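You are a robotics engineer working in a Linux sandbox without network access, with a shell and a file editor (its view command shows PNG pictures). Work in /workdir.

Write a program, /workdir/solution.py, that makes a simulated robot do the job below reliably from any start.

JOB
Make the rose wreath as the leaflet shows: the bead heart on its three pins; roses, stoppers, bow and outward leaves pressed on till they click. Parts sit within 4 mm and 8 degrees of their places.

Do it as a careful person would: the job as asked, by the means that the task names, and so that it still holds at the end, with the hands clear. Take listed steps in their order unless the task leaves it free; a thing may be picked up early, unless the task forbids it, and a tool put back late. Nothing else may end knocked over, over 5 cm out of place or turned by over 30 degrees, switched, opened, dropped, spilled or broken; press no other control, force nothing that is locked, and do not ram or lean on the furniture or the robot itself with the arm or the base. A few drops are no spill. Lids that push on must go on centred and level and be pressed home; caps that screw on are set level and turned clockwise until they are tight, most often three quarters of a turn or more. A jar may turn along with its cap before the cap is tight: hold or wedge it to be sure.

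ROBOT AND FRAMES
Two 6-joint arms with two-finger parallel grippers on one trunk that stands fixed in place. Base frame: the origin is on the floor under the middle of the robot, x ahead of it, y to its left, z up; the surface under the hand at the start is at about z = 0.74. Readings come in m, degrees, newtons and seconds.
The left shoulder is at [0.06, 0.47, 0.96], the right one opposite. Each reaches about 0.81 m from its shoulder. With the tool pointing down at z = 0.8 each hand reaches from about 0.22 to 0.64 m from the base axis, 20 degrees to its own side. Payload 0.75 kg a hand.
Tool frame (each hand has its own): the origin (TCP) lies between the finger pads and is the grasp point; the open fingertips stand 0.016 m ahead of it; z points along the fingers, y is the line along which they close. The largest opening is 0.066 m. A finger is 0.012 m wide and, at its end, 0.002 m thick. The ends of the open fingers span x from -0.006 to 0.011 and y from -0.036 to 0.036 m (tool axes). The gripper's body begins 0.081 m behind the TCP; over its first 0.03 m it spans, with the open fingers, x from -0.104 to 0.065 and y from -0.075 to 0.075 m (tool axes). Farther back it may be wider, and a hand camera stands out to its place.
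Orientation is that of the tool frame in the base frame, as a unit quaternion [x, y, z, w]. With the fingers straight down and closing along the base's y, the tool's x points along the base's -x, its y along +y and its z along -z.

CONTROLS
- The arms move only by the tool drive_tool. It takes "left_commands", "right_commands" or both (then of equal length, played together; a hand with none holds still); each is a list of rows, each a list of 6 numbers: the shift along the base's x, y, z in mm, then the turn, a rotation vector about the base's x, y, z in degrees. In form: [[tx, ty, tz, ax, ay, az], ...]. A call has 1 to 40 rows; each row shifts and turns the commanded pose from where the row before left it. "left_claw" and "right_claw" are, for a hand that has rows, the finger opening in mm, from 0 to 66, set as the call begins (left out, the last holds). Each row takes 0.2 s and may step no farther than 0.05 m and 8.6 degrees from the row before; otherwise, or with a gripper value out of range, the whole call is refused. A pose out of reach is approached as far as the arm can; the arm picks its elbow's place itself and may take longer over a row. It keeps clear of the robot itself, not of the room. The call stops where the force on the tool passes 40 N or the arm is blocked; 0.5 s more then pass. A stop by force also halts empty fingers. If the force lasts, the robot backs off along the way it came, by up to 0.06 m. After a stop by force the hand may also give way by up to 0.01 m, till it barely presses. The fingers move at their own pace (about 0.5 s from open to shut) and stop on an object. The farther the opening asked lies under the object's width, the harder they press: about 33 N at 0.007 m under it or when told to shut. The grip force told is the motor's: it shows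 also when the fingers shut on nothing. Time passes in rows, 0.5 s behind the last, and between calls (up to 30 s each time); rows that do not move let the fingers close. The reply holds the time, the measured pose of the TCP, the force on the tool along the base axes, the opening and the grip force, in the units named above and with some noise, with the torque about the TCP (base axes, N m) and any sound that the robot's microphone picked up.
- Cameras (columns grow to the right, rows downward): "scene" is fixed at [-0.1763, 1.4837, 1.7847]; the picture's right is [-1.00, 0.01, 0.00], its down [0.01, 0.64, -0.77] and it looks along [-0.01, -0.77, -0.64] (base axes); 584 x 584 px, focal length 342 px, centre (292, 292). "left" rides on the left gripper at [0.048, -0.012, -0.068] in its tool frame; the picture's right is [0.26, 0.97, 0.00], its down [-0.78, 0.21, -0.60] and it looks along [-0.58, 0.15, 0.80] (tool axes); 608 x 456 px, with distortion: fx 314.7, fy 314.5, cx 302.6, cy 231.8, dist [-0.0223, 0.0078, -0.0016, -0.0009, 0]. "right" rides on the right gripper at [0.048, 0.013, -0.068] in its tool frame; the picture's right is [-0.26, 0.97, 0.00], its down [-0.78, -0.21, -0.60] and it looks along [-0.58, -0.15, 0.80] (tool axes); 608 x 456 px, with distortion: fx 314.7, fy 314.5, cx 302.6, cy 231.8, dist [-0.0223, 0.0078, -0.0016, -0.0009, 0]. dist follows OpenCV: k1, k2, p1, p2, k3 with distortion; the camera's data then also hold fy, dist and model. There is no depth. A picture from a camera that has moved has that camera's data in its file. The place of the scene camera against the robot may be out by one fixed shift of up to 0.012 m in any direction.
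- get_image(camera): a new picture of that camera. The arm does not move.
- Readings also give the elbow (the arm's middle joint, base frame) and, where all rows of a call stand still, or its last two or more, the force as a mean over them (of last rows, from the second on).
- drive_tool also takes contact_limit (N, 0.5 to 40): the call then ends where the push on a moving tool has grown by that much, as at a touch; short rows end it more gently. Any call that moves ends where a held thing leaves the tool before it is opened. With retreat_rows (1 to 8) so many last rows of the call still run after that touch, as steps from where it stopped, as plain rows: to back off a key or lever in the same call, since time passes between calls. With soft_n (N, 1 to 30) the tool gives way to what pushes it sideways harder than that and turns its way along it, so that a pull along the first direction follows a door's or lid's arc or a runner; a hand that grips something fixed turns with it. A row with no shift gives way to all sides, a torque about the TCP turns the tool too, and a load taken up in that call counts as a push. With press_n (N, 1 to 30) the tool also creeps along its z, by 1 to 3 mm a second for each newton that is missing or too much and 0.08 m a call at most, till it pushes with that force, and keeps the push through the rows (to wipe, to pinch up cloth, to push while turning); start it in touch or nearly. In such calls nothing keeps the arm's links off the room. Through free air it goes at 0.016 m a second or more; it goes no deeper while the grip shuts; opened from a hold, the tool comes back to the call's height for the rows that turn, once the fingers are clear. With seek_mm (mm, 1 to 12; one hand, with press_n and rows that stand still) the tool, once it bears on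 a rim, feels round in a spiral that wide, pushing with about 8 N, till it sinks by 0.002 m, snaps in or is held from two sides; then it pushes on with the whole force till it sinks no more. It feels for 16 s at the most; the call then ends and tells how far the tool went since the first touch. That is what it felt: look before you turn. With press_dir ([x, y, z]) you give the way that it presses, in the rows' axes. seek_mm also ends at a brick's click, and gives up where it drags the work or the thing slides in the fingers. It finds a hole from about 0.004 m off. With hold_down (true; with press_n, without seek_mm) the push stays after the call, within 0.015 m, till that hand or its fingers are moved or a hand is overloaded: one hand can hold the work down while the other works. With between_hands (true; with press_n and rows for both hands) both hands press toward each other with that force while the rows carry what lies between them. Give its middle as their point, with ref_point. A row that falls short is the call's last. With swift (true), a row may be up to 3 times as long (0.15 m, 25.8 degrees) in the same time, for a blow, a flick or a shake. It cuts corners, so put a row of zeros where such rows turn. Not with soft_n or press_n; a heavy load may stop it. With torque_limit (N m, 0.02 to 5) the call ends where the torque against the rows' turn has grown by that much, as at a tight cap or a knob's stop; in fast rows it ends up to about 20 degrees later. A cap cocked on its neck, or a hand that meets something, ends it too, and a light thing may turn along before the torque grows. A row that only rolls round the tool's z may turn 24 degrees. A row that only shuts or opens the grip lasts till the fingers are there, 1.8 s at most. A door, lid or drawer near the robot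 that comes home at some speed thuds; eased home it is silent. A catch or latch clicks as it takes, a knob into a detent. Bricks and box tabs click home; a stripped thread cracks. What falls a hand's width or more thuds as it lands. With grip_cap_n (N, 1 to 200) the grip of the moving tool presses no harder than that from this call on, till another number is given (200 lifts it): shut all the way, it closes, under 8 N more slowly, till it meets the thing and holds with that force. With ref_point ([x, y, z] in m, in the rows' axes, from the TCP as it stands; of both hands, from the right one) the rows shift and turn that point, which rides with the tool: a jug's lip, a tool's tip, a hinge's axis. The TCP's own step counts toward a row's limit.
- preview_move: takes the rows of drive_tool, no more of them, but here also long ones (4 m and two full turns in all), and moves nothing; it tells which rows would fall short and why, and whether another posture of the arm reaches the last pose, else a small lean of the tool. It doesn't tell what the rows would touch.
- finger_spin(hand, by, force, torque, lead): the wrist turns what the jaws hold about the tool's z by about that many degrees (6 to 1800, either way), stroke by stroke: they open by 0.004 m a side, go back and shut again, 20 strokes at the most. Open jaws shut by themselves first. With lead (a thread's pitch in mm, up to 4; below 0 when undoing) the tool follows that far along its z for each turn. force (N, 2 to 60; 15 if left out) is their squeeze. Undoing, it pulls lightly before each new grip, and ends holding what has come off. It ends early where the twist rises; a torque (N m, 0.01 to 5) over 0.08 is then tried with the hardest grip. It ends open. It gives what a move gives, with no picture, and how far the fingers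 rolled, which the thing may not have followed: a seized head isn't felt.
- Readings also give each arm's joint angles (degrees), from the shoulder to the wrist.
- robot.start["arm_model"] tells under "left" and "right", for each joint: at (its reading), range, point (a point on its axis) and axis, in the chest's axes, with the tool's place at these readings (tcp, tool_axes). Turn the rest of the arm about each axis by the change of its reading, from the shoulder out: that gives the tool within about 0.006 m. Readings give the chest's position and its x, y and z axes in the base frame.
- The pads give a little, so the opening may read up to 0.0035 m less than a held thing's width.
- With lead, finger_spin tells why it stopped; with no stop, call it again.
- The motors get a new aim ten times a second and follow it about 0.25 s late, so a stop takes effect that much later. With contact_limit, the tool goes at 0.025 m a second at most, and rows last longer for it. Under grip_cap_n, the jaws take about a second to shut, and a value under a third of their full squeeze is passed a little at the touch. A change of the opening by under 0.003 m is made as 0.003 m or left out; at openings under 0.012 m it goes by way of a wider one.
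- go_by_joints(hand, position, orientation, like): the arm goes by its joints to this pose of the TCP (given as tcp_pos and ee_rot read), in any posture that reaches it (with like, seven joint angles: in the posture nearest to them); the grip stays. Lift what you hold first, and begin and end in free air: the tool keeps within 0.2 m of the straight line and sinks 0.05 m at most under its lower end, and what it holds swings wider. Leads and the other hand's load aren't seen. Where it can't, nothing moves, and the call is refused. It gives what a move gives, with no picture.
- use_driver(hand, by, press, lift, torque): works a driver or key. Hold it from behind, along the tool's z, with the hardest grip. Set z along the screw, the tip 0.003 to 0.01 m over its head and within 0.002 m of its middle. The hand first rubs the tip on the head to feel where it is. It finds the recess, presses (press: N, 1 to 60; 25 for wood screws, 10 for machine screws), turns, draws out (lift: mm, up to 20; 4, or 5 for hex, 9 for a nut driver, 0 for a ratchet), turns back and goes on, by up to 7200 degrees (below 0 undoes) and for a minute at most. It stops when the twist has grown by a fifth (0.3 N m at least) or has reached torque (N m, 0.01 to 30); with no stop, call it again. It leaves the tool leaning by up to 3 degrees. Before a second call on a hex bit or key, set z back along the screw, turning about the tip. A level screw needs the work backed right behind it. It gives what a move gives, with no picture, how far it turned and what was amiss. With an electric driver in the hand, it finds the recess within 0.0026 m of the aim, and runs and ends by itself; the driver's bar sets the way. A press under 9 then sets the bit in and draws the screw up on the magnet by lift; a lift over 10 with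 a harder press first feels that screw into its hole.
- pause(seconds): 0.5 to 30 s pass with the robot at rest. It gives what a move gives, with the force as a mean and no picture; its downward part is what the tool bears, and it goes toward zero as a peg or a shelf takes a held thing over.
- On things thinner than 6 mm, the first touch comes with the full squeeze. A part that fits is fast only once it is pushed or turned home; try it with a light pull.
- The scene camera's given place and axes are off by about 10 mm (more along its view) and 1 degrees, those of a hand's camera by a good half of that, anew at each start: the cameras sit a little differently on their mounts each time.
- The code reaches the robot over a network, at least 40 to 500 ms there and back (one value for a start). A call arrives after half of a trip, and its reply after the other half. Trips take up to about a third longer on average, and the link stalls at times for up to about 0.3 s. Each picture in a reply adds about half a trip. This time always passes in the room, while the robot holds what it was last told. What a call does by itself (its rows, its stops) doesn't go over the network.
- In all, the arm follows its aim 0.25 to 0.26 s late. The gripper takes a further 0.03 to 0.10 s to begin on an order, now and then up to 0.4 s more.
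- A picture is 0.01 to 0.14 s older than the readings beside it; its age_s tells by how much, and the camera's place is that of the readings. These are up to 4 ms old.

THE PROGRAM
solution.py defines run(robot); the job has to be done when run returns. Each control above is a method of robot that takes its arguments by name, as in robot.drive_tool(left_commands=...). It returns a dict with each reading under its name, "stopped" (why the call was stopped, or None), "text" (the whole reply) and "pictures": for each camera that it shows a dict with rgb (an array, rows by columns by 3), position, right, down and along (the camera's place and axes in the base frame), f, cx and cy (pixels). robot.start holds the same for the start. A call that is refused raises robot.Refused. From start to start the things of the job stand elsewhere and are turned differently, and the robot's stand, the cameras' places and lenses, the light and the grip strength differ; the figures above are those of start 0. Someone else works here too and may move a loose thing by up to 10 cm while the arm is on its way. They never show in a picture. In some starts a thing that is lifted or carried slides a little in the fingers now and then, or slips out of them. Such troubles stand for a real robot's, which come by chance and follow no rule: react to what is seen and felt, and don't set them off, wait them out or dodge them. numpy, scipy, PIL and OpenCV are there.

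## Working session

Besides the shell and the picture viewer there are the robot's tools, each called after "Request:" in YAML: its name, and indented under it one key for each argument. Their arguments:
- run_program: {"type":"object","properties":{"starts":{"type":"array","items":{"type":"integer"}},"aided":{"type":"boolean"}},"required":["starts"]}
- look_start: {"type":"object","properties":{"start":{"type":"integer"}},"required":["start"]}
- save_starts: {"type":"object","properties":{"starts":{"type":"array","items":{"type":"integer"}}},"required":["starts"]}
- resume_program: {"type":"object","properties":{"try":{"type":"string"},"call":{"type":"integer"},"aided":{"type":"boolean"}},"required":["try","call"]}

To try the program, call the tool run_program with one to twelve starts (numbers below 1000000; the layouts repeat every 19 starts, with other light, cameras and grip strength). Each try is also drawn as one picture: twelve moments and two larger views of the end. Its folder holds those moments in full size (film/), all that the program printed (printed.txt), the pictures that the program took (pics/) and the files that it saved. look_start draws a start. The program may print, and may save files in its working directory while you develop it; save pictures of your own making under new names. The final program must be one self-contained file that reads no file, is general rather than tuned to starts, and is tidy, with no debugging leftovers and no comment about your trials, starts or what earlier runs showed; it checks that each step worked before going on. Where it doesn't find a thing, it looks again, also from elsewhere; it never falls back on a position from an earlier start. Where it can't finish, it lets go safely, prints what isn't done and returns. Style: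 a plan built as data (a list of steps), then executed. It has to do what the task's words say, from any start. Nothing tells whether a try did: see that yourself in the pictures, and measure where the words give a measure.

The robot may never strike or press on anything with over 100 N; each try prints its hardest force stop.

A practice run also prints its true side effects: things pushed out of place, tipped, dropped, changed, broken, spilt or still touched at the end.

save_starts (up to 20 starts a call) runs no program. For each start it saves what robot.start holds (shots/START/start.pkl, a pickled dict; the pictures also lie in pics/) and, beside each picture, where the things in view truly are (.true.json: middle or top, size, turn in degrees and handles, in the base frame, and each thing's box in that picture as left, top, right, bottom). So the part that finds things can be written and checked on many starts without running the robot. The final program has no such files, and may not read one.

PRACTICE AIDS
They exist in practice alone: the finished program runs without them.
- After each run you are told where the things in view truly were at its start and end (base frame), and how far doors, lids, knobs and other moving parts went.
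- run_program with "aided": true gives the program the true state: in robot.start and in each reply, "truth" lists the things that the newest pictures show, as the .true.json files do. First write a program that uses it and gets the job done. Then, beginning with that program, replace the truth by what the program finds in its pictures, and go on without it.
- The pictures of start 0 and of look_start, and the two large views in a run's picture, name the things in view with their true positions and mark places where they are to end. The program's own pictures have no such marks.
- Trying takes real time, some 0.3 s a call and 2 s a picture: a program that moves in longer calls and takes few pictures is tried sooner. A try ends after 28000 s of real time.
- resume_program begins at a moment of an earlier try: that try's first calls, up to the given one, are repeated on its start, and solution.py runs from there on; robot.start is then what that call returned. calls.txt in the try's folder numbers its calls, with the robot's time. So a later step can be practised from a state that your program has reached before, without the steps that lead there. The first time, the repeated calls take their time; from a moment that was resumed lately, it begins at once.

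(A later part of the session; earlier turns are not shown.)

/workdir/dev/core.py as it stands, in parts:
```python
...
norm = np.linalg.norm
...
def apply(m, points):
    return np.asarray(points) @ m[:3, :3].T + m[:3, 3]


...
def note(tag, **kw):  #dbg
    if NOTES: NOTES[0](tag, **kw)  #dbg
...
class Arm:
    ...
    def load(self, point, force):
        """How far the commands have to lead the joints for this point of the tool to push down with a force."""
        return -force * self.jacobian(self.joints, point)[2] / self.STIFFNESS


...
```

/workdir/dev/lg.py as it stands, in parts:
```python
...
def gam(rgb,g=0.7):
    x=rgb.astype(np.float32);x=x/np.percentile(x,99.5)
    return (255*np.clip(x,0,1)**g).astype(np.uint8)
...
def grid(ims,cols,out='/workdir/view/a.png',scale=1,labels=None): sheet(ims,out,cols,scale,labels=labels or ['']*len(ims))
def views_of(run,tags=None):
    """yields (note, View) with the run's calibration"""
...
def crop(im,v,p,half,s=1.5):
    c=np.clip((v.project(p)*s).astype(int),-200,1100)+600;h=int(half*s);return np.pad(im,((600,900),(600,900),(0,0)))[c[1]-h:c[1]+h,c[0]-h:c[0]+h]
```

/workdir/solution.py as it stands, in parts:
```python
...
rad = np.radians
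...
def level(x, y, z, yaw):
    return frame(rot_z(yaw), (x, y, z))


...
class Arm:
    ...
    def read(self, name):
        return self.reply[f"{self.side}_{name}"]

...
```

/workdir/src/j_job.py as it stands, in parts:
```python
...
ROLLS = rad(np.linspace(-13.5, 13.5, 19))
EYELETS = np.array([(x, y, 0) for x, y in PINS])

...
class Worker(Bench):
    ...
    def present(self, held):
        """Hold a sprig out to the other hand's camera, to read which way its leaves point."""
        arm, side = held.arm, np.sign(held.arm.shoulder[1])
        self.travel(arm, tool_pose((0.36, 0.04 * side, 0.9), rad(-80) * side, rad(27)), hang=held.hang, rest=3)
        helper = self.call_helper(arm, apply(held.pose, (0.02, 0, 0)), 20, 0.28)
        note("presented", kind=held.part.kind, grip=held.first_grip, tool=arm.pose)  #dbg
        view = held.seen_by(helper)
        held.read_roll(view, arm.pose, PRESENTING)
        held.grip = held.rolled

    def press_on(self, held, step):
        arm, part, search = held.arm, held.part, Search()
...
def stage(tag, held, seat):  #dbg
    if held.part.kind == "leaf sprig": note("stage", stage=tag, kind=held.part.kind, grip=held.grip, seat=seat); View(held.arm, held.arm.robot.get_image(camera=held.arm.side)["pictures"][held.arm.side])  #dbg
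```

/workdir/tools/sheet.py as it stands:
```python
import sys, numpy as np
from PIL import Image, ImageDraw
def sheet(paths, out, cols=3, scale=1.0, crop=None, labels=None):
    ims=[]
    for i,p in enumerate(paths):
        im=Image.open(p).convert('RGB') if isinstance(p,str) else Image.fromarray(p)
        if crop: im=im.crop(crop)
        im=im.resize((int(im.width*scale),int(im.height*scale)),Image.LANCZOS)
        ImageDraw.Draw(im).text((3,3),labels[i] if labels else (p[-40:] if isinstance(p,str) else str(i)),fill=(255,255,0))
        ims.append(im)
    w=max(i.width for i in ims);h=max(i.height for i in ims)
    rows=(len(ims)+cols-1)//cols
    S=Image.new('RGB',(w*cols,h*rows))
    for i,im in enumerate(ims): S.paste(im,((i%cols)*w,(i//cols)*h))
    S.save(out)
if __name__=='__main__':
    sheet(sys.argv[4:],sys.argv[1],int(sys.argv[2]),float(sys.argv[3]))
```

```bash
cd /workdir; python3 - <<'E'
import pickle,numpy as np
from collections import defaultdict
R=pickle.load(open('/tmp/leafrows.pkl','rb'));G=defaultdict(list)
for r in R: G[r['slot'],r['arm'],r['masked'],r['lean']>20].append(r['err'])
for k in sorted(G): print(k,len(G[k]),np.round([np.mean(G[k]),np.std(G[k]),min(G[k]),max(G[k])],1))
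E
```

```text
('[140.7, -97.9]', 'left', False, False) 1 [0.4 0.  0.4 0.4]
('[140.7, -97.9]', 'left', True, False) 2 [-0.4  1.  -1.4  0.5]
('[140.7, -97.9]', 'left', True, True) 41 [-2.   1.8 -7.7  1.9]
('[140.7, -97.9]', 'right', False, False) 4 [-1.3  1.1 -2.2  0.5]
('[140.7, -97.9]', 'right', True, False) 2 [-0.3  0.6 -0.8  0.3]
('[140.7, 97.9]', 'left', False, False) 41 [-0.9  1.6 -4.6  2.6]
('[140.7, 97.9]', 'left', True, False) 9 [-0.6  0.7 -1.4  0.6]
('[39.3, -150.1]', 'left', False, False) 3 [-1.   1.8 -2.9  1.4]
('[39.3, -150.1]', 'left', True, True) 2 [1.2 0.3 0.9 1.5]
('[39.3, -150.1]', 'right', False, False) 39 [ 1.4  1.3 -1.9  4.5]
('[39.3, -150.1]', 'right', False, True) 1 [-1.1  0.  -1.1 -1.1]
('[39.3, -150.1]', 'right', True, True) 1 [3.4 0.  3.4 3.4]
('[39.3, 150.1]', 'left', False, False) 45 [-0.8  0.9 -3.6  1.4]
('[39.3, 150.1]', 'left', True, False) 1 [1.2 0.  1.2 1.2]
```

```bash
cd /workdir; python3 - <<'E'
import sys;sys.path.insert(0,'/tmp');from ed import *
p='src/j_job.py'
s=open(p).read()
s='\n'.join(l for l in s.split('\n') if not(l.rstrip().endswith('#dbg') and ('stage(' in l or '"stage"' in l)))
open(p,'w').write(s)
sub(p,'''        held.grip = held.rolled

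''','''        held.grip = held.rolled = held.rolled @ level(0, 0, 0, -side * ROLL_ALLOWANCE)

''')
sub(p,'''EYELETS = np''','''ROLL_ALLOWANCE = rad(1.5)  # a sprig held from behind rolls a little in the fingers as it goes on its peg
EYELETS = np''')
E
grep -n stage src/*.py; python3 dev/build.py dev/rec.py dev/e8.py; python3 -c "import ast;ast.parse(open('solution.py').read())"
```

```text
(no output)
```

Request:
run_program:
  starts: [93,96,97,98,99,100,101,102,103,104,105,106]

```text
start 93: the program ran to its end; ended at 2410 s after 1363 calls; force stops 0; side effects: none; picture: runs/033_start93/film.png
truly, at the start (base frame, m): pegged heart form middle [0.392, 0.07, 0.762], turned -90.0 degrees; leaf sprig middle [0.252, 0.306, 0.75], turned -65.0 degrees; leaf sprig middle [0.269, 0.201, 0.75], turned -103.0 degrees; leaf sprig middle [0.55, 0.437, 0.75], turned 133.0 degrees; leaf sprig middle [0.598, 0.177, 0.75], turned -179.0 degrees; eyelet bead heart middle [0.345, 0.431, 0.747], turned -93.0 degrees; cream silk rose middle [0.64, -0.212, 0.76], turned 121.0 degrees; cream silk rose middle [0.324, -0.364, 0.76], turned 114.0 degrees; cream silk rose middle [0.411, -0.317, 0.76], turned -89.0 degrees; pink silk rose middle [0.593, -0.092, 0.76], turned -70.0 degrees; pink silk rose middle [0.257, -0.151, 0.76], turned 116.0 degrees; red silk rose middle [0.312, -0.235, 0.76], turned 3.0 degrees; red silk rose middle [0.647, -0.354, 0.76], turned -79.0 degrees; pink silk rose middle [0.421, -0.149, 0.76], turned -98.0 degrees; pink silk rose middle [0.49, -0.259, 0.76], turned -82.0 degrees; pink silk rose middle [0.56, -0.341, 0.76], turned 85.0 degrees
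truly, at the end (base frame, m): pegged heart form middle [0.39, 0.072, 0.762], turned -90.0 degrees; leaf sprig middle [0.414, 0.24, 0.774], turned 13.0 degrees; leaf sprig middle [0.539, 0.179, 0.774], turned -66.0 degrees; leaf sprig middle [0.544, 0.425, 0.745], turned 175.0 degrees; leaf sprig middle [0.541, -0.032, 0.774], turned -113.0 degrees; eyelet bead heart middle [0.392, 0.071, 0.771], turned -90.0 degrees; cream silk rose middle [0.463, 0.036, 0.784], turned 125.0 degrees; cream silk rose middle [0.32, 0.071, 0.784], turned -56.0 degrees; cream silk rose middle [0.463, 0.108, 0.784], turned -101.0 degrees; pink silk rose middle [0.459, 0.163, 0.784], turned -140.0 degrees; pink silk rose middle [0.408, 0.152, 0.784], turned 169.0 degrees; red silk rose middle [0.411, 0.045, 0.784], turned 155.0 degrees; red silk rose middle [0.411, 0.099, 0.784], turned -34.0 degrees; pink silk rose middle [0.408, -0.008, 0.784], turned -82.0 degrees; pink silk rose middle [0.362, 0.099, 0.784], turned -56.0 degrees; pink silk rose middle [0.362, 0.043, 0.784], turned 84.0 degrees

start 96: the program ran to its end; ended at 1528 s after 830 calls; force stops 0; side effects: none; picture: runs/033_start96/film.png
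truly, at the start (base frame, m): pegged heart form middle [0.392, -0.03, 0.762], turned -90.0 degrees; leaf sprig middle [0.255, 0.224, 0.75], turned -85.0 degrees; leaf sprig middle [0.278, 0.097, 0.75], turned -130.0 degrees; leaf sprig middle [0.572, 0.328, 0.75], turned -7.0 degrees; leaf sprig middle [0.706, 0.455, 0.75], turned -48.0 degrees; eyelet bead heart middle [0.372, 0.332, 0.747], turned -90.0 degrees; cream silk rose middle [0.334, -0.337, 0.76], turned -75.0 degrees; cream silk rose middle [0.234, -0.251, 0.76], turned -43.0 degrees; cream silk rose middle [0.545, -0.384, 0.76], turned 67.0 degrees; pink silk rose middle [0.502, -0.303, 0.76], turned -175.0 degrees; pink silk rose middle [0.426, -0.271, 0.76], turned 47.0 degrees; red silk rose middle [0.542, -0.474, 0.76], turned 153.0 degrees; red silk rose middle [0.601, -0.196, 0.76], turned 38.0 degrees; pink silk rose middle [0.334, -0.254, 0.76], turned -117.0 degrees; pink silk rose middle [0.251, -0.376, 0.76], turned -109.0 degrees; pink silk rose middle [0.246, -0.451, 0.76], turned 5.0 degrees
truly, at the end (base frame, m): pegged heart form middle [0.389, -0.031, 0.762], turned -90.0 degrees; leaf sprig middle [0.416, -0.201, 0.774], turned 167.0 degrees; leaf sprig middle [0.538, -0.136, 0.774], turned -116.0 degrees; leaf sprig middle [0.414, 0.138, 0.774], turned 12.0 degrees; leaf sprig middle [0.538, 0.076, 0.774], turned -65.0 degrees; eyelet bead heart middle [0.391, -0.03, 0.771], turned -90.0 degrees; cream silk rose middle [0.319, -0.03, 0.784], turned 159.0 degrees; cream silk rose middle [0.461, -0.067, 0.784], turned 146.0 degrees; cream silk rose middle [0.462, 0.005, 0.784], turned 100.0 degrees; pink silk rose middle [0.407, 0.049, 0.784], turned -134.0 degrees; pink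 silk rose middle [0.361, -0.003, 0.784], turned -95.0 degrees; red silk rose middle [0.41, -0.004, 0.784], turned -151.0 degrees; red silk rose middle [0.409, -0.058, 0.784], turned 60.0 degrees; pink silk rose middle [0.36, -0.059, 0.784], turned 169.0 degrees; pink silk rose middle [0.457, -0.122, 0.784], turned 140.0 degrees; pink silk rose middle [0.458, 0.06, 0.784], turned 90.0 degrees

start 97: the program ran to its end; ended at 1273 s after 779 calls; force stops 0; side effects: none; picture: runs/033_start97/film.png
truly, at the start (base frame, m): pegged heart form middle [0.356, 0.07, 0.762], turned -90.0 degrees; leaf sprig middle [0.256, 0.297, 0.75], turned -84.0 degrees; leaf sprig middle [0.255, 0.177, 0.75], turned -132.0 degrees; leaf sprig middle [0.524, 0.342, 0.75], turned 121.0 degrees; leaf sprig middle [0.56, 0.517, 0.75], turned -77.0 degrees; eyelet bead heart middle [0.34, 0.427, 0.747], turned -87.0 degrees; cream silk rose middle [0.503, -0.315, 0.76], turned 10.0 degrees; cream silk rose middle [0.358, -0.179, 0.76], turned -157.0 degrees; cream silk rose middle [0.425, -0.326, 0.76], turned -3.0 degrees; pink silk rose middle [0.558, -0.123, 0.76], turned -20.0 degrees; red silk rose middle [0.235, -0.363, 0.76], turned -21.0 degrees; red silk rose middle [0.436, -0.185, 0.76], turned -108.0 degrees; pink silk rose middle [0.523, -0.236, 0.76], turned 54.0 degrees; pink silk rose middle [0.61, -0.314, 0.76], turned -6.0 degrees; pink silk rose middle [0.317, -0.348, 0.76], turned -44.0 degrees; pink silk rose middle [0.424, -0.4, 0.76], turned -37.0 degrees
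truly, at the end (base frame, m): pegged heart form middle [0.365, 0.073, 0.762], turned -89.0 degrees; leaf sprig middle [0.387, 0.243, 0.774], turned 13.0 degrees; leaf sprig middle [0.396, -0.096, 0.774], turned 170.0 degrees; leaf sprig middle [0.512, 0.183, 0.774], turned -66.0 degrees; leaf sprig middle [0.517, -0.028, 0.774], turned -112.0 degrees; eyelet bead heart middle [0.367, 0.074, 0.771], turned -89.0 degrees; cream silk rose middle [0.438, 0.038, 0.784], turned 16.0 degrees; cream silk rose middle [0.437, 0.11, 0.784], turned 44.0 degrees; cream silk rose middle [0.294, 0.072, 0.784], turned 45.0 degrees; pink silk rose middle [0.381, 0.154, 0.784], turned -159.0 degrees; pink silk rose middle [0.432, 0.165, 0.784], turned -60.0 degrees; red silk rose middle [0.386, 0.047, 0.784], turned -139.0 degrees; red silk rose middle [0.385, 0.101, 0.784], turned -85.0 degrees; pink silk rose middle [0.337, 0.045, 0.784], turned 22.0 degrees; pink silk rose middle [0.336, 0.101, 0.784], turned 20.0 degrees; pink silk rose middle [0.435, -0.017, 0.784], turned -84.0 degrees

start 98: the program ran to its end; ended at 1215 s after 763 calls; force stops 0; side effects: none; picture: runs/033_start98/film.png
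truly, at the start (base frame, m): pegged heart form middle [0.392, 0.07, 0.762], turned -90.0 degrees; leaf sprig middle [0.352, 0.399, 0.75], turned -108.0 degrees; leaf sprig middle [0.305, 0.189, 0.75], turned -101.0 degrees; leaf sprig middle [0.636, 0.54, 0.75], turned 14.0 degrees; leaf sprig middle [0.573, 0.425, 0.75], turned -90.0 degrees; eyelet bead heart middle [0.37, 0.408, 0.747], turned -90.0 degrees; cream silk rose middle [0.429, -0.146, 0.76], turned -80.0 degrees; cream silk rose middle [0.25, -0.233, 0.76], turned 95.0 degrees; cream silk rose middle [0.529, -0.189, 0.76], turned 88.0 degrees; pink silk rose middle [0.597, -0.284, 0.76], turned 150.0 degrees; pink silk rose middle [0.633, -0.183, 0.76], turned -17.0 degrees; red silk rose middle [0.288, -0.315, 0.76], turned 160.0 degrees; red silk rose middle [0.372, -0.38, 0.76], turned -81.0 degrees; pink silk rose middle [0.339, -0.167, 0.76], turned -118.0 degrees; pink silk rose middle [0.258, -0.145, 0.76], turned -2.0 degrees; pink silk rose middle [0.44, -0.228, 0.76], turned 159.0 degrees
truly, at the end (base frame, m): pegged heart form middle [0.39, 0.072, 0.762], turned -90.0 degrees; leaf sprig middle [0.415, 0.241, 0.774], turned 9.0 degrees; leaf sprig middle [0.418, -0.098, 0.774], turned 169.0 degrees; leaf sprig middle [0.539, -0.033, 0.774], turned -114.0 degrees; leaf sprig middle [0.538, 0.179, 0.774], turned -66.0 degrees; eyelet bead heart middle [0.391, 0.072, 0.771], turned -90.0 degrees; cream silk rose middle [0.462, 0.035, 0.784], turned -97.0 degrees; cream silk rose middle [0.319, 0.072, 0.784], turned 97.0 degrees; cream silk rose middle [0.462, 0.107, 0.784], turned -144.0 degrees; pink silk rose middle [0.361, 0.1, 0.784], turned 165.0 degrees; pink silk rose middle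 [0.458, 0.162, 0.784], turned 44.0 degrees; red silk rose middle [0.41, 0.045, 0.784], turned 45.0 degrees; red silk rose middle [0.41, 0.099, 0.784], turned -174.0 degrees; pink silk rose middle [0.361, 0.044, 0.784], turned -180.0 degrees; pink silk rose middle [0.407, -0.008, 0.784], turned -6.0 degrees; pink silk rose middle [0.458, -0.02, 0.784], turned 149.0 degrees

start 99: the program ran to its end; ended at 1463 s after 801 calls; force stops 0; side effects: none; picture: runs/033_start99/film.png
truly, at the start (base frame, m): pegged heart form middle [0.392, 0.07, 0.762], turned -90.0 degrees; leaf sprig middle [0.255, 0.32, 0.75], turned -80.0 degrees; leaf sprig middle [0.327, 0.215, 0.75], turned -84.0 degrees; leaf sprig middle [0.577, 0.466, 0.75], turned 90.0 degrees; leaf sprig middle [0.536, 0.309, 0.75], turned 84.0 degrees; eyelet bead heart middle [0.356, 0.415, 0.747], turned -89.0 degrees; cream silk rose middle [0.515, -0.327, 0.76], turned 85.0 degrees; cream silk rose middle [0.323, -0.151, 0.76], turned 156.0 degrees; cream silk rose middle [0.467, -0.176, 0.76], turned 166.0 degrees; pink silk rose middle [0.298, -0.282, 0.76], turned 71.0 degrees; pink silk rose middle [0.394, -0.22, 0.76], turned 94.0 degrees; red silk rose middle [0.336, -0.359, 0.76], turned 154.0 degrees; red silk rose middle [0.602, -0.284, 0.76], turned 101.0 degrees; pink silk rose middle [0.552, -0.167, 0.76], turned -25.0 degrees; pink silk rose middle [0.521, -0.252, 0.76], turned 114.0 degrees; pink silk rose middle [0.443, -0.293, 0.76], turned 171.0 degrees
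truly, at the end (base frame, m): pegged heart form middle [0.39, 0.075, 0.762], turned -90.0 degrees; leaf sprig middle [0.418, -0.095, 0.774], turned 170.0 degrees; leaf sprig middle [0.538, 0.182, 0.774], turned -66.0 degrees; leaf sprig middle [0.54, -0.029, 0.774], turned -111.0 degrees; leaf sprig middle [0.414, 0.244, 0.774], turned 12.0 degrees; eyelet bead heart middle [0.391, 0.075, 0.771], turned -90.0 degrees; cream silk rose middle [0.319, 0.075, 0.784], turned 135.0 degrees; cream silk rose middle [0.462, 0.111, 0.784], turned 83.0 degrees; cream silk rose middle [0.462, 0.039, 0.784], turned 145.0 degrees; pink silk rose middle [0.458, 0.166, 0.784], turned -72.0 degrees; pink silk rose middle [0.407, 0.155, 0.784], turned 147.0 degrees; red silk rose middle [0.41, 0.048, 0.784], turned 41.0 degrees; red silk rose middle [0.41, 0.102, 0.784], turned 139.0 degrees; pink silk rose middle [0.458, -0.016, 0.784], turned 56.0 degrees; pink silk rose middle [0.361, 0.103, 0.784], turned 129.0 degrees; pink silk rose middle [0.407, -0.005, 0.784], turned -155.0 degrees

start 100: the program ran to its end; ended at 1182 s after 740 calls; force stops 0; side effects: none; picture: runs/033_start100/film.png
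truly, at the start (base frame, m): pegged heart form middle [0.392, 0.07, 0.762], turned -90.0 degrees; leaf sprig middle [0.243, 0.331, 0.75], turned -92.0 degrees; leaf sprig middle [0.253, 0.176, 0.75], turned -113.0 degrees; leaf sprig middle [0.561, 0.541, 0.75], turned -53.0 degrees; leaf sprig middle [0.562, 0.356, 0.75], turned 14.0 degrees; eyelet bead heart middle [0.354, 0.424, 0.747], turned -87.0 degrees; cream silk rose middle [0.349, -0.191, 0.76], turned -107.0 degrees; cream silk rose middle [0.256, -0.156, 0.76], turned -40.0 degrees; cream silk rose middle [0.355, -0.398, 0.76], turned -125.0 degrees; pink silk rose middle [0.255, -0.239, 0.76], turned 43.0 degrees; pink silk rose middle [0.465, -0.151, 0.76], turned 86.0 degrees; red silk rose middle [0.439, -0.271, 0.76], turned -30.0 degrees; pink silk rose middle [0.596, -0.338, 0.76], turned -10.0 degrees; pink silk rose middle [0.548, -0.228, 0.76], turned -4.0 degrees; pink silk rose middle [0.351, -0.285, 0.76], turned -38.0 degrees; pink silk rose middle [0.462, -0.37, 0.76], turned -171.0 degrees
truly, at the end (base frame, m): pegged heart form middle [0.392, 0.072, 0.762], turned -92.0 degrees; leaf sprig middle [0.421, 0.24, 0.774], turned 11.0 degrees; leaf sprig middle [0.416, -0.099, 0.774], turned 167.0 degrees; leaf sprig middle [0.543, 0.175, 0.774], turned -68.0 degrees; leaf sprig middle [0.539, -0.035, 0.774], turned -113.0 degrees; eyelet bead heart middle [0.394, 0.073, 0.771], turned -92.0 degrees; cream silk rose middle [0.464, 0.034, 0.784], turned 83.0 degrees; cream silk rose middle [0.465, 0.106, 0.784], turned -67.0 degrees; cream silk rose middle [0.322, 0.074, 0.784], turned 141.0 degrees; pink silk rose middle [0.458, -0.021, 0.784], turned -31.0 degrees; pink silk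 rose middle [0.412, 0.151, 0.784], turned 28.0 degrees; red silk rose middle [0.412, 0.044, 0.784], turned -22.0 degrees; red silk rose middle [0.413, 0.098, 0.784], turned -151.0 degrees; pink silk rose middle [0.407, -0.009, 0.784], turned 33.0 degrees; pink silk rose middle [0.364, 0.101, 0.784], turned 9.0 degrees; pink silk rose middle [0.463, 0.161, 0.784], turned 18.0 degrees

start 101: the program ran to its end; ended at 1368 s after 827 calls; force stops 0; side effects: none; picture: runs/033_start101/film.png
truly, at the start (base frame, m): pegged heart form middle [0.392, 0.07, 0.762], turned -90.0 degrees; leaf sprig middle [0.251, 0.328, 0.75], turned -87.0 degrees; leaf sprig middle [0.294, 0.219, 0.75], turned -63.0 degrees; leaf sprig middle [0.548, 0.531, 0.75], turned -16.0 degrees; leaf sprig middle [0.598, 0.251, 0.75], turned 164.0 degrees; eyelet bead heart middle [0.37, 0.408, 0.747], turned -90.0 degrees; cream silk rose middle [0.345, -0.26, 0.76], turned 1.0 degrees; cream silk rose middle [0.482, -0.231, 0.76], turned 5.0 degrees; cream silk rose middle [0.565, -0.254, 0.76], turned -30.0 degrees; pink silk rose middle [0.268, -0.235, 0.76], turned 45.0 degrees; pink silk rose middle [0.399, -0.35, 0.76], turned 106.0 degrees; red silk rose middle [0.307, -0.324, 0.76], turned 176.0 degrees; red silk rose middle [0.594, -0.166, 0.76], turned 5.0 degrees; pink silk rose middle [0.308, -0.152, 0.76], turned -91.0 degrees; pink silk rose middle [0.646, -0.324, 0.76], turned 62.0 degrees; pink silk rose middle [0.397, -0.172, 0.76], turned -59.0 degrees
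truly, at the end (base frame, m): pegged heart form middle [0.394, 0.069, 0.762], turned -90.0 degrees; leaf sprig middle [0.417, 0.238, 0.774], turned 14.0 degrees; leaf sprig middle [0.542, 0.177, 0.774], turned -68.0 degrees; leaf sprig middle [0.545, -0.033, 0.774], turned -111.0 degrees; leaf sprig middle [0.424, -0.1, 0.774], turned 170.0 degrees; eyelet bead heart middle [0.395, 0.069, 0.771], turned -90.0 degrees; cream silk rose middle [0.323, 0.069, 0.784], turned 175.0 degrees; cream silk rose middle [0.467, 0.034, 0.784], turned 11.0 degrees; cream silk rose middle [0.466, 0.106, 0.784], turned -70.0 degrees; pink silk rose middle [0.463, -0.021, 0.784], turned -69.0 degrees; pink silk rose middle [0.462, 0.161, 0.784], turned 160.0 degrees; red silk rose middle [0.415, 0.042, 0.784], turned -25.0 degrees; red silk rose middle [0.414, 0.096, 0.784], turned 30.0 degrees; pink silk rose middle [0.411, 0.149, 0.784], turned -65.0 degrees; pink silk rose middle [0.365, 0.097, 0.784], turned 97.0 degrees; pink silk rose middle [0.366, 0.041, 0.784], turned -85.0 degrees

start 102: the program ran to its end; ended at 1457 s after 771 calls; force stops 0; side effects: none; picture: runs/033_start102/film.png
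truly, at the start (base frame, m): pegged heart form middle [0.392, 0.07, 0.762], turned -90.0 degrees; leaf sprig middle [0.27, 0.332, 0.75], turned -83.0 degrees; leaf sprig middle [0.267, 0.223, 0.75], turned -122.0 degrees; leaf sprig middle [0.608, 0.237, 0.75], turned 142.0 degrees; leaf sprig middle [0.558, 0.525, 0.75], turned 44.0 degrees; eyelet bead heart middle [0.361, 0.414, 0.747], turned -91.0 degrees; cream silk rose middle [0.346, -0.242, 0.76], turned -98.0 degrees; cream silk rose middle [0.566, -0.162, 0.76], turned -22.0 degrees; cream silk rose middle [0.379, -0.344, 0.76], turned 152.0 degrees; pink silk rose middle [0.25, -0.27, 0.76], turned 29.0 degrees; pink silk rose middle [0.62, -0.245, 0.76], turned -106.0 degrees; red silk rose middle [0.515, -0.329, 0.76], turned 97.0 degrees; red silk rose middle [0.458, -0.228, 0.76], turned 172.0 degrees; pink silk rose middle [0.297, -0.161, 0.76], turned -34.0 degrees; pink silk rose middle [0.538, -0.262, 0.76], turned -168.0 degrees; pink silk rose middle [0.23, -0.37, 0.76], turned 90.0 degrees
truly, at the end (base frame, m): pegged heart form middle [0.392, 0.07, 0.762], turned -89.0 degrees; leaf sprig middle [0.544, -0.03, 0.774], turned -109.0 degrees; leaf sprig middle [0.412, 0.239, 0.774], turned 12.0 degrees; leaf sprig middle [0.424, -0.099, 0.774], turned 171.0 degrees; leaf sprig middle [0.538, 0.18, 0.774], turned -66.0 degrees; eyelet bead heart middle [0.394, 0.07, 0.771], turned -89.0 degrees; cream silk rose middle [0.463, 0.107, 0.784], turned -179.0 degrees; cream silk rose middle [0.465, 0.035, 0.784], turned -35.0 degrees; cream silk rose middle [0.321, 0.068, 0.784], turned 51.0 degrees; pink silk rose middle [0.407, 0.15, 0.784], turned -59.0 degrees; pink silk rose middle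 [0.458, 0.162, 0.784], turned -129.0 degrees; red silk rose middle [0.413, 0.043, 0.784], turned 137.0 degrees; red silk rose middle [0.411, 0.097, 0.784], turned -8.0 degrees; pink silk rose middle [0.411, -0.01, 0.784], turned -33.0 degrees; pink silk rose middle [0.364, 0.041, 0.784], turned 168.0 degrees; pink silk rose middle [0.462, -0.02, 0.784], turned 27.0 degrees

start 103: the program ran to its end; ended at 1355 s after 817 calls; force stops 0; side effects: none; picture: runs/033_start103/film.png
truly, at the start (base frame, m): pegged heart form middle [0.392, 0.07, 0.762], turned -90.0 degrees; leaf sprig middle [0.248, 0.315, 0.75], turned -99.0 degrees; leaf sprig middle [0.284, 0.184, 0.75], turned -96.0 degrees; leaf sprig middle [0.53, 0.524, 0.75], turned 87.0 degrees; leaf sprig middle [0.541, 0.395, 0.75], turned 154.0 degrees; eyelet bead heart middle [0.359, 0.421, 0.747], turned -91.0 degrees; cream silk rose middle [0.359, -0.233, 0.76], turned 15.0 degrees; cream silk rose middle [0.489, -0.276, 0.76], turned -3.0 degrees; cream silk rose middle [0.349, -0.165, 0.76], turned -85.0 degrees; pink silk rose middle [0.596, -0.058, 0.76], turned -75.0 degrees; pink silk rose middle [0.285, -0.348, 0.76], turned -128.0 degrees; red silk rose middle [0.487, -0.183, 0.76], turned 65.0 degrees; red silk rose middle [0.596, -0.365, 0.76], turned -97.0 degrees; pink silk rose middle [0.555, -0.282, 0.76], turned -80.0 degrees; pink silk rose middle [0.603, -0.146, 0.76], turned -164.0 degrees; pink silk rose middle [0.357, -0.335, 0.76], turned 172.0 degrees
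truly, at the end (base frame, m): pegged heart form middle [0.393, 0.072, 0.762], turned -89.0 degrees; leaf sprig middle [0.425, -0.097, 0.774], turned 171.0 degrees; leaf sprig middle [0.539, 0.182, 0.774], turned -67.0 degrees; leaf sprig middle [0.414, 0.241, 0.774], turned 13.0 degrees; leaf sprig middle [0.545, -0.028, 0.774], turned -110.0 degrees; eyelet bead heart middle [0.394, 0.072, 0.771], turned -89.0 degrees; cream silk rose middle [0.322, 0.07, 0.784], turned 44.0 degrees; cream silk rose middle [0.464, 0.109, 0.784], turned 167.0 degrees; cream silk rose middle [0.466, 0.037, 0.784], turned 41.0 degrees; pink silk rose middle [0.459, 0.164, 0.784], turned 110.0 degrees; pink silk rose middle [0.409, 0.152, 0.784], turned -159.0 degrees; red silk rose middle [0.414, 0.045, 0.784], turned 82.0 degrees; red silk rose middle [0.413, 0.099, 0.784], turned -49.0 degrees; pink silk rose middle [0.365, 0.043, 0.784], turned -83.0 degrees; pink silk rose middle [0.463, -0.018, 0.784], turned -72.0 degrees; pink silk rose middle [0.412, -0.008, 0.784], turned -21.0 degrees

start 104: the program ran to its end; ended at 1352 s after 797 calls; force stops 0; side effects: none; picture: runs/033_start104/film.png
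truly, at the start (base frame, m): pegged heart form middle [0.392, 0.07, 0.762], turned -90.0 degrees; leaf sprig middle [0.297, 0.294, 0.75], turned -82.0 degrees; leaf sprig middle [0.27, 0.158, 0.75], turned -80.0 degrees; leaf sprig middle [0.603, 0.535, 0.75], turned 24.0 degrees; leaf sprig middle [0.565, 0.427, 0.75], turned -44.0 degrees; eyelet bead heart middle [0.357, 0.423, 0.747], turned -85.0 degrees; cream silk rose middle [0.342, -0.219, 0.76], turned -80.0 degrees; cream silk rose middle [0.268, -0.174, 0.76], turned 48.0 degrees; cream silk rose middle [0.542, -0.344, 0.76], turned -52.0 degrees; pink silk rose middle [0.378, -0.407, 0.76], turned 24.0 degrees; pink silk rose middle [0.637, -0.204, 0.76], turned -133.0 degrees; red silk rose middle [0.248, -0.382, 0.76], turned -45.0 degrees; red silk rose middle [0.555, -0.242, 0.76], turned 90.0 degrees; pink silk rose middle [0.364, -0.145, 0.76], turned -65.0 degrees; pink silk rose middle [0.591, -0.093, 0.76], turned -101.0 degrees; pink silk rose middle [0.339, -0.299, 0.76], turned 74.0 degrees
truly, at the end (base frame, m): pegged heart form middle [0.393, 0.071, 0.762], turned -88.0 degrees; leaf sprig middle [0.539, 0.182, 0.774], turned -66.0 degrees; leaf sprig middle [0.413, 0.241, 0.774], turned 13.0 degrees; leaf sprig middle [0.546, -0.029, 0.774], turned -111.0 degrees; leaf sprig middle [0.426, -0.098, 0.774], turned 170.0 degrees; eyelet bead heart middle [0.396, 0.071, 0.771], turned -88.0 degrees; cream silk rose middle [0.323, 0.069, 0.784], turned -60.0 degrees; cream silk rose middle [0.465, 0.109, 0.784], turned -11.0 degrees; cream silk rose middle [0.466, 0.037, 0.784], turned -49.0 degrees; pink silk rose middle [0.408, 0.151, 0.784], turned 151.0 degrees; pink silk rose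 middle [0.464, -0.018, 0.784], turned -43.0 degrees; red silk rose middle [0.414, 0.045, 0.784], turned -148.0 degrees; red silk rose middle [0.413, 0.099, 0.784], turned 122.0 degrees; pink silk rose middle [0.365, 0.042, 0.784], turned -115.0 degrees; pink silk rose middle [0.459, 0.164, 0.784], turned -150.0 degrees; pink silk rose middle [0.413, -0.008, 0.784], turned 102.0 degrees

start 105: the program ran to its end; ended at 1390 s after 707 calls; force stops 0; side effects: none; picture: runs/033_start105/film.png
truly, at the start (base frame, m): pegged heart form middle [0.392, 0.07, 0.762], turned -90.0 degrees; leaf sprig middle [0.272, 0.334, 0.75], turned -80.0 degrees; leaf sprig middle [0.32, 0.212, 0.75], turned -115.0 degrees; leaf sprig middle [0.577, 0.523, 0.75], turned -166.0 degrees; leaf sprig middle [0.576, 0.303, 0.75], turned -76.0 degrees; eyelet bead heart middle [0.37, 0.408, 0.747], turned -90.0 degrees; cream silk rose middle [0.5, -0.229, 0.76], turned -27.0 degrees; cream silk rose middle [0.261, -0.155, 0.76], turned -43.0 degrees; cream silk rose middle [0.632, -0.36, 0.76], turned 4.0 degrees; pink silk rose middle [0.261, -0.235, 0.76], turned 51.0 degrees; pink silk rose middle [0.425, -0.147, 0.76], turned 102.0 degrees; red silk rose middle [0.238, -0.357, 0.76], turned 151.0 degrees; red silk rose middle [0.404, -0.24, 0.76], turned -127.0 degrees; pink silk rose middle [0.341, -0.155, 0.76], turned -121.0 degrees; pink silk rose middle [0.505, -0.324, 0.76], turned 10.0 degrees; pink silk rose middle [0.343, -0.335, 0.76], turned 33.0 degrees
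truly, at the end (base frame, m): pegged heart form middle [0.392, 0.071, 0.762], turned -90.0 degrees; leaf sprig middle [0.42, -0.099, 0.774], turned 168.0 degrees; leaf sprig middle [0.418, 0.24, 0.774], turned 10.0 degrees; leaf sprig middle [0.541, 0.177, 0.774], turned -68.0 degrees; leaf sprig middle [0.542, -0.034, 0.774], turned -115.0 degrees; eyelet bead heart middle [0.395, 0.07, 0.771], turned -90.0 degrees; cream silk rose middle [0.322, 0.071, 0.784], turned 5.0 degrees; cream silk rose middle [0.465, 0.107, 0.784], turned -81.0 degrees; cream silk rose middle [0.465, 0.035, 0.784], turned 15.0 degrees; pink silk rose middle [0.461, 0.162, 0.784], turned 39.0 degrees; pink silk rose middle [0.364, 0.043, 0.784], turned 60.0 degrees; red silk rose middle [0.413, 0.044, 0.784], turned 25.0 degrees; red silk rose middle [0.413, 0.098, 0.784], turned 99.0 degrees; pink silk rose middle [0.41, 0.151, 0.784], turned 167.0 degrees; pink silk rose middle [0.364, 0.099, 0.784], turned 34.0 degrees; pink silk rose middle [0.461, -0.02, 0.784], turned -20.0 degrees

start 106: the program ran to its end; ended at 1445 s after 785 calls; force stops 0; side effects: none; picture: runs/033_start106/film.png
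truly, at the start (base frame, m): pegged heart form middle [0.392, 0.07, 0.762], turned -90.0 degrees; leaf sprig middle [0.247, 0.297, 0.75], turned -79.0 degrees; leaf sprig middle [0.257, 0.196, 0.75], turned -81.0 degrees; leaf sprig middle [0.645, 0.536, 0.75], turned 41.0 degrees; leaf sprig middle [0.61, 0.313, 0.75], turned -59.0 degrees; eyelet bead heart middle [0.353, 0.426, 0.747], turned -87.0 degrees; cream silk rose middle [0.347, -0.262, 0.76], turned -67.0 degrees; cream silk rose middle [0.617, -0.257, 0.76], turned -25.0 degrees; pink silk rose middle [0.536, -0.154, 0.76], turned -159.0 degrees; red silk rose middle [0.267, -0.309, 0.76], turned -124.0 degrees; red silk rose middle [0.536, -0.247, 0.76], turned 87.0 degrees; pink silk rose middle [0.358, -0.169, 0.76], turned -118.0 degrees; pink silk rose middle [0.436, -0.24, 0.76], turned -15.0 degrees; pink silk rose middle [0.258, -0.389, 0.76], turned -107.0 degrees; pink silk rose middle [0.445, -0.349, 0.76], turned 25.0 degrees; red stopper middle [0.431, 0.362, 0.75], turned -98.0 degrees
truly, at the end (base frame, m): pegged heart form middle [0.393, 0.071, 0.762], turned -89.0 degrees; leaf sprig middle [0.414, 0.24, 0.774], turned 13.0 degrees; leaf sprig middle [0.539, 0.181, 0.774], turned -65.0 degrees; leaf sprig middle [0.426, -0.098, 0.774], turned 172.0 degrees; leaf sprig middle [0.545, -0.03, 0.774], turned -112.0 degrees; eyelet bead heart middle [0.395, 0.071, 0.771], turned -89.0 degrees; cream silk rose middle [0.323, 0.069, 0.784], turned -168.0 degrees; cream silk rose middle [0.465, 0.108, 0.784], turned 26.0 degrees; cream silk rose middle [0.466, 0.036, 0.784], turned -29.0 degrees; pink silk rose middle [0.409, 0.151, 0.784], turned -83.0 degrees; pink silk rose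 middle [0.464, -0.019, 0.784], turned -77.0 degrees; red silk rose middle [0.413, 0.098, 0.784], turned 117.0 degrees; red silk rose middle [0.414, 0.044, 0.784], turned -28.0 degrees; pink silk rose middle [0.365, 0.042, 0.784], turned 57.0 degrees; pink silk rose middle [0.364, 0.098, 0.784], turned -10.0 degrees; pink silk rose middle [0.46, 0.163, 0.784], turned 141.0 degrees
```

```bash
cd /workdir; python3 dev/brief.py 033 | cut -c1-210 | grep -v "bead\[0.0, 0.0\].*watch4 $"; tail -qn2 runs/033_start*/out.txt | grep -v END | sort | uniq -c
```

```text
== 033_start100 END cpu 37.586764337 wall 1287.9464104175568 calls 740
   dabs [4, 1, 1, 1, 1, 2, 1, 2, 1, 1, 1, 1, 1, 1, 1, 1, 1, 2, 1]
== 033_start101 END cpu 50.379717878 wall 1475.5066695213318 calls 827
238 cream[-61.0, 0.0] r [ 340. -266.] c0.23 l8.0 dabs1  0.1/0q0.3 0.1/0q0.2
   dabs [3, 1, 1, 1, 1, 1, 1, 1, 3, 1, 3, 1, 1, 1, 1, 1, 1, 1, 1]
== 033_start102 END cpu 40.952155967 wall 1564.0009729862213 calls 771
189 cream[82.0, -36.0] r [ 558. -162.] c2.55 l22.0 dabs1  1.5/0q0.1 1.2/3q0.2
244 pink[-19.0, -28.0] r [ 528. -266.] c0.98 l8.0 dabs1  0.2/0q0.5 0.6/5q0.2
365 pink[78.0, -91.0] r [ 224. -368.] c1.96 l8.0 dabs1  0.3/6q0.2 0.3/6q0.1
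   dabs [1, 1, 1, 1, 1, 1, 1, 1, 1, 1, 1, 1, 1, 1, 1, 1, 1, 1, 1]
== 033_start103 END cpu 62.420847775 wall 1461.2993578910828 calls 817
191 cream[82.0, -36.0] r [ 350. -170.] c2.2 l16.0 dabs2  0.2/0q0.2 0.1/0q0.2
284 pink[-19.0, 28.0] r [ 428. -374.] c4.68 l16.0 dabs2  0.1/5q0.1 0.1/5q0.1
412 pink[78.0, 91.0] r [598. -68.] c7.1 l27.0 via dabs0   the fingers did not get down to the pink rose call 420 [(None, 'snap', 0.0602, [0.594, -0.07, 0.77])]
   dabs [1, 1, 1, 2, 1, 1, 2, 1, 1, 1, 2, 1, 1, 1, 1, 1, 1, 1, 1]
== 033_start104 END cpu 48.115851634 wall 1461.4051868915558 calls 797
156 cream[82.0, 36.0] l [ 268. -172.] c5.02 l27.0 dabs4  2.9/0q0.2 3.5/0q0.2
449 bead[0.0, 0.0] l [349. 422.] c6.0 l7.0 dabs0   the bead heart slipped out of the fingers call 461 [(None, 'snap', 0.0, [0.32, 0.502, 0.821])]
   dabs [1, 5, 4, 1, 1, 1, 1, 1, 1, 1, 2, 1, 1, 1, 1, 1, 1, 1, 2]
== 033_start105 END cpu 36.871830725 wall 1464.02681183815 calls 707
   dabs [1, 1, 1, 1, 1, 1, 1, 1, 1, 1, 1, 1, 1, 1, 1, 1, 1, 1, 1]
== 033_start106 END cpu 50.461606054 wall 1541.1965789794922 calls 785
93 red[30.0, 27.0] r [ 540. -238.] c2.81 l27.0 dabs0   the red rose is no longer where it was call 97 [(None, '', 0.0601, [0.509, -0.253, 0.819])]
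461 bead[0.0, 0.0] l [339. 430.] c6.16 l7.0 dabs0 watch6 
   dabs [1, 1, 1, 3, 1, 1, 1, 1, 1, 3, 1, 1, 1, 1, 1, 1, 1, 1, 1]
== 033_start93 END cpu 260.064418245 wall 2186.451455116272 calls 1363
228 cream[-61.0, 0.0] r [ 316. -366.] c0.18 l8.0 dabs0   the right arm was stopped on its way call 239 [('stopped in row 6 (right hand): the held thing left the tool; the commanded pose is now the me
421 pink[78.0, -91.0] r [ 516. -180.] c2.42 l10.0 dabs0   the pink rose is no longer where it was call 426 [(None, 'snap', 0.0605, [0.502, -0.187, 0.821])]
528 bead[0.0, 0.0] l [331. 429.] c6.02 l7.0 dabs0 watch4  the bead heart tips in the fingers call 565 [(None, 'snap', 0.021, [0.348, 0.154, 0.841]), (None, 'snap', 0.066, [0.34, 0.026, 0.934])]
681 leaf[140.7, 97.9] l [562. 449.] c0.11 l0.0 dabs0   the left arm was stopped on its way call 693 [('stopped in row 7 (left hand): the held thing left the tool; the commanded pose is now the meas
722 leaf[140.7, 97.9] l [544. 402.] c0.11 l0.0 dabs0   the leaf sprig is no longer where it was call 725 [(None, 'snap', 0.0343, [0.54, 0.404, 0.812])]
785 leaf[140.7, -97.9] l [545. 402.] c6.97 l27.0 dabs0   the leaf sprig is no longer where it was call 789 [(None, 'snap', 0.0335, [0.543, 0.374, 0.821])]
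860 leaf[39.3, 150.1] l [545. 402.] c0.06 l0.0 dabs0   the leaf sprig is no longer where it was call 863 [(None, 'snap', 0.0335, [0.543, 0.394, 0.83])]
918 leaf[39.3, -150.1] l [545. 401.] c7.2 l0.0 via dabs0   the leaf sprig is no longer where it was call 922 [(None, 'snap', 0.0335, [0.542, 0.402, 0.814])]
952 leaf[39.3, -150.1] l [545. 402.] c7.92 l0.0 via dabs0   the leaf sprig is no longer where it was call 955 [(None, 'snap', 0.0335, [0.538, 0.403, 0.817])]
984 leaf[39.3, -150.1] l [545. 402.] c7.94 l10.0 via dabs0   the leaf sprig is no longer where it was call 987 [(None, 'snap', 0.0335, [0.537, 0.389, 0.815])]
1017 leaf[39.3, -150.1] l [545. 401.] c7.99 l22.0 via dabs0   the leaf sprig is no longer where it was call 1020 [(None, 'snap', 0.0335, [0.545, 0.424, 0.812])]
1050 leaf[39.3, -150.1] l [545. 402.] c8.11 l8.0 via dabs0   the leaf sprig is no longer where it was call 1053 [(None, 'snap', 0.0335, [0.538, 0.397, 0.816])]
1082 leaf[39.3, -150.1] l [545. 402.] c8.51 l10.0 via dabs0   the leaf sprig is no longer where it was call 1085 [(None, 'snap', 0.0335, [0.548, 0.392, 0.813])]
1114 leaf[39.3, -150.1] l [544. 402.] c8.62 l10.0 via dabs0   the leaf sprig is no longer where it was call 1117 [(None, 'snap', 0.0335, [0.535, 0.391, 0.814])]
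1147 leaf[39.3, -150.1] l [545. 402.] c8.84 l22.0 via dabs0   the leaf sprig is no longer where it was call 1150 [(None, 'snap', 0.0335, [0.532, 0.422, 0.813])]
1179 leaf[39.3, -150.1] l [545. 402.] c9.14 l25.0 via dabs0   the leaf sprig is no longer where it was call 1182 [(None, 'snap', 0.0335, [0.537, 0.432, 0.81])]
1211 leaf[39.3, -150.1] l [544. 402.] c9.22 l22.0 dabs0   the leaf sprig is no longer where it was call 1214 [(None, 'snap', 0.0335, [0.545, 0.383, 0.812])]
1244 leaf[39.3, -150.1] l [545. 402.] c9.3 l0.0 via dabs0   the leaf sprig is no longer where it was call 1247 [(None, 'snap', 0.0335, [0.539, 0.407, 0.814])]
1276 leaf[39.3, -150.1] l [545. 402.] c9.61 l0.0 via dabs0   the leaf sprig is no longer where it was call 1279 [(None, 'snap', 0.0335, [0.538, 0.404, 0.814])]
1308 leaf[39.3, -150.1] l [545. 401.] c10.02 l0.0 via dabs0   the leaf sprig is no longer where it was call 1311 [(None, 'snap', 0.0335, [0.539, 0.405, 0.813])]
1341 leaf[39.3, -150.1] l [545. 402.] c10.04 l10.0 via dabs0   the leaf sprig is no longer where it was call 1344 [(None, 'snap', 0.0335, [0.542, 0.392, 0.814])] eaf sprig
   dabs [1, 1, 1, 3, 1, 2, 1, 1, 1, 1, 1, 1, 1, 1, 1, 2, 1]
== 033_start96 END cpu 53.419783062 wall 1595.8162593841553 calls 830
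589 leaf[140.7, 97.9] l [572. 309.] c4.83 l16.0 dabs0   the leaf sprig can't be put there as it is held call 608 [(None, 'snap', 0.066, [0.298, -0.074, 1.026]), (None, 'snap', 0.0109, [0.365, 0.04, 
   dabs [1, 1, 1, 1, 1, 1, 1, 1, 1, 1, 1, 1, 1, 1, 1, 1, 1, 1, 1]
== 033_start97 END cpu 37.536567162 wall 1374.5590150356293 calls 779
   dabs [2, 1, 1, 2, 1, 1, 2, 1, 1, 1, 1, 1, 1, 1, 1, 1, 1, 1, 1]
== 033_start98 END cpu 39.669778061 wall 1337.2272400856018 calls 763
   dabs [2, 1, 1, 2, 1, 1, 1, 1, 1, 1, 1, 1, 1, 1, 1, 1, 1, 1, 1]
== 033_start99 END cpu 41.618003367 wall 1595.5721650123596 calls 801
378 pink[78.0, -91.0] r [ 548. -166.] c3.21 l16.0 dabs1  1.2/1q0.3 1.0/0q0.2
   dabs [3, 1, 1, 3, 1, 1, 1, 1, 1, 1, 1, 1, 1, 1, 1, 1, 1, 1, 5]
      1 Not done: 1 x leaf sprig, 1 x bow
     11 The wreath is finished.
```

```bash
cd /workdir; awk '/^leaf sprig \[140.7, 97.9\]/{f=1} f' runs/033_start93/out.txt | head -14 | cut -c1-250;  awk '/^cream rose \[-61/{f=1} f' runs/033_start93/out.txt | head -14 | cut -c1-250; python3 - <<'E'
import sys;sys.path.insert(0,'/workdir/dev')
from lg import *
V,arms,form=views_of('033_start93',('hover','shut'))
V=[v for v in V if v.note['kind']=='leaf sprig' and norm(v.note['pose'][:2,3]-(0.55,0.42))<0.05]
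ims=[]
for v in V[:2]+V[2::2][:6]:
    im=cv2.resize(gam(v.rgb),None,fx=2,fy=2,interpolation=cv2.INTER_CUBIC)
    ims.append(crop(im,v,apply(v.note['pose'],(0.02,0,0.01)),105,2))
grid(ims,4)
E
```

```text
leaf sprig [140.7, 97.9] left from [561.67, 448.51] cost 0.11 lean 0.0 via None call 681
   inspect [-0.78, -0.53] 0.9 95
   at [-0.52, 0.64, -0.47] 0.6 
   shut [-0.14, -0.29, -0.04] [0.05, -0.03, 1.02] 0.86 w 11.0 g 26.3 grip [2.02, 0.13, 21.95]
leaf sprig: the left arm was stopped on its way
TROUBLE the left arm was stopped on its way call 693 [('stopped in row 7 (left hand): the held thing left the tool; the commanded pose is now the measured one', 'snap', 0.0, [0.567, 0.409, 0.852])]
   form [3.17, -0.92] -0.38 q 0.89 560
survey {'red rose': [], 'cream rose': [], 'pink rose': [], 'bead heart': [], 'leaf sprig': [[233, 293], [247, 202], [595, 193], [544, 402]], 'bow': [[295, -45]], 'stopper': []} [0.66, 0.09] 544
leaf sprig [140.7, 97.9] left from [544.46, 401.53] cost 0.11 lean 0.0 via None call 722
   inspect [2.45, -0.29] 0.21 94
leaf sprig: the leaf sprig is no longer where it was
TROUBLE the leaf sprig is no longer where it was call 725 [(None, 'snap', 0.0343, [0.54, 0.404, 0.812])]
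   form [-0.21, -0.18] -0.37 q 0.87 741
survey {'red rose': [], 'cream rose': [], 'pink rose': [], 'bead heart': [], 'leaf sprig': [[247, 202], [233, 294], [595, 193], [545, 402]], 'bow': [[295, -45]], 'stopper': []} [0.66, 0.09] 550
cream rose [-61.0, 0.0] right from [316.0, -366.0] cost 0.18 lean 8.0 via None call 228
   inspect [3.89, 0.49] 0.92 168
   at [0.43, -0.14, -0.05] 0.6 
   shut [-0.33, -0.39, 0.27] [-0.04, 0.14, 1.06] 0.72 w 43.2 g 25.5 grip [6.24, 0.25, 35.0]
cream rose: the right arm was stopped on its way
TROUBLE the right arm was stopped on its way call 239 [('stopped in row 6 (right hand): the held thing left the tool; the commanded pose is now the measured one', 'snap', 0.0, [0.339, -0.343, 0.858])]
   form [-1.27, 1.87] -0.08 q 0.89 662
   strays cream rose [(np.float32(0.259), [322.0, -372.0]), (np.float32(0.002), [326.0, -532.0]), (np.float32(0.0), [338.0, -554.0]), (np.float32(0.0), [458.0, -536.0])]
survey {'red rose': [], 'cream rose': [[318, -370, '?']], 'pink rose': [[552, -342], [250, -154], [516, -180], [484, -264], [416, -154], [586, -98]], 'bead heart': [[331, 429]], 'leaf sprig': [[561, 448], [232, 293], [247, 201], [594, 193]], 'bow': [
EXAMINE cream rose [318.0, -370.0] 3 tilt 0.0 score 0.73 call 277
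cream rose [-61.0, 0.0] right from [320.0, -370.0] cost 0.2 lean 8.0 via None call 277
   inspect [3.16, 0.41] 0.9 175
   at [-0.19, 0.17, -1.01] 1 
   shut [-0.3, -0.18, 0.28] [-0.03, 0.11, 0.81] 0.73 w 43.2 g 26.3 grip [6.07, 0.16, 34.42]
```

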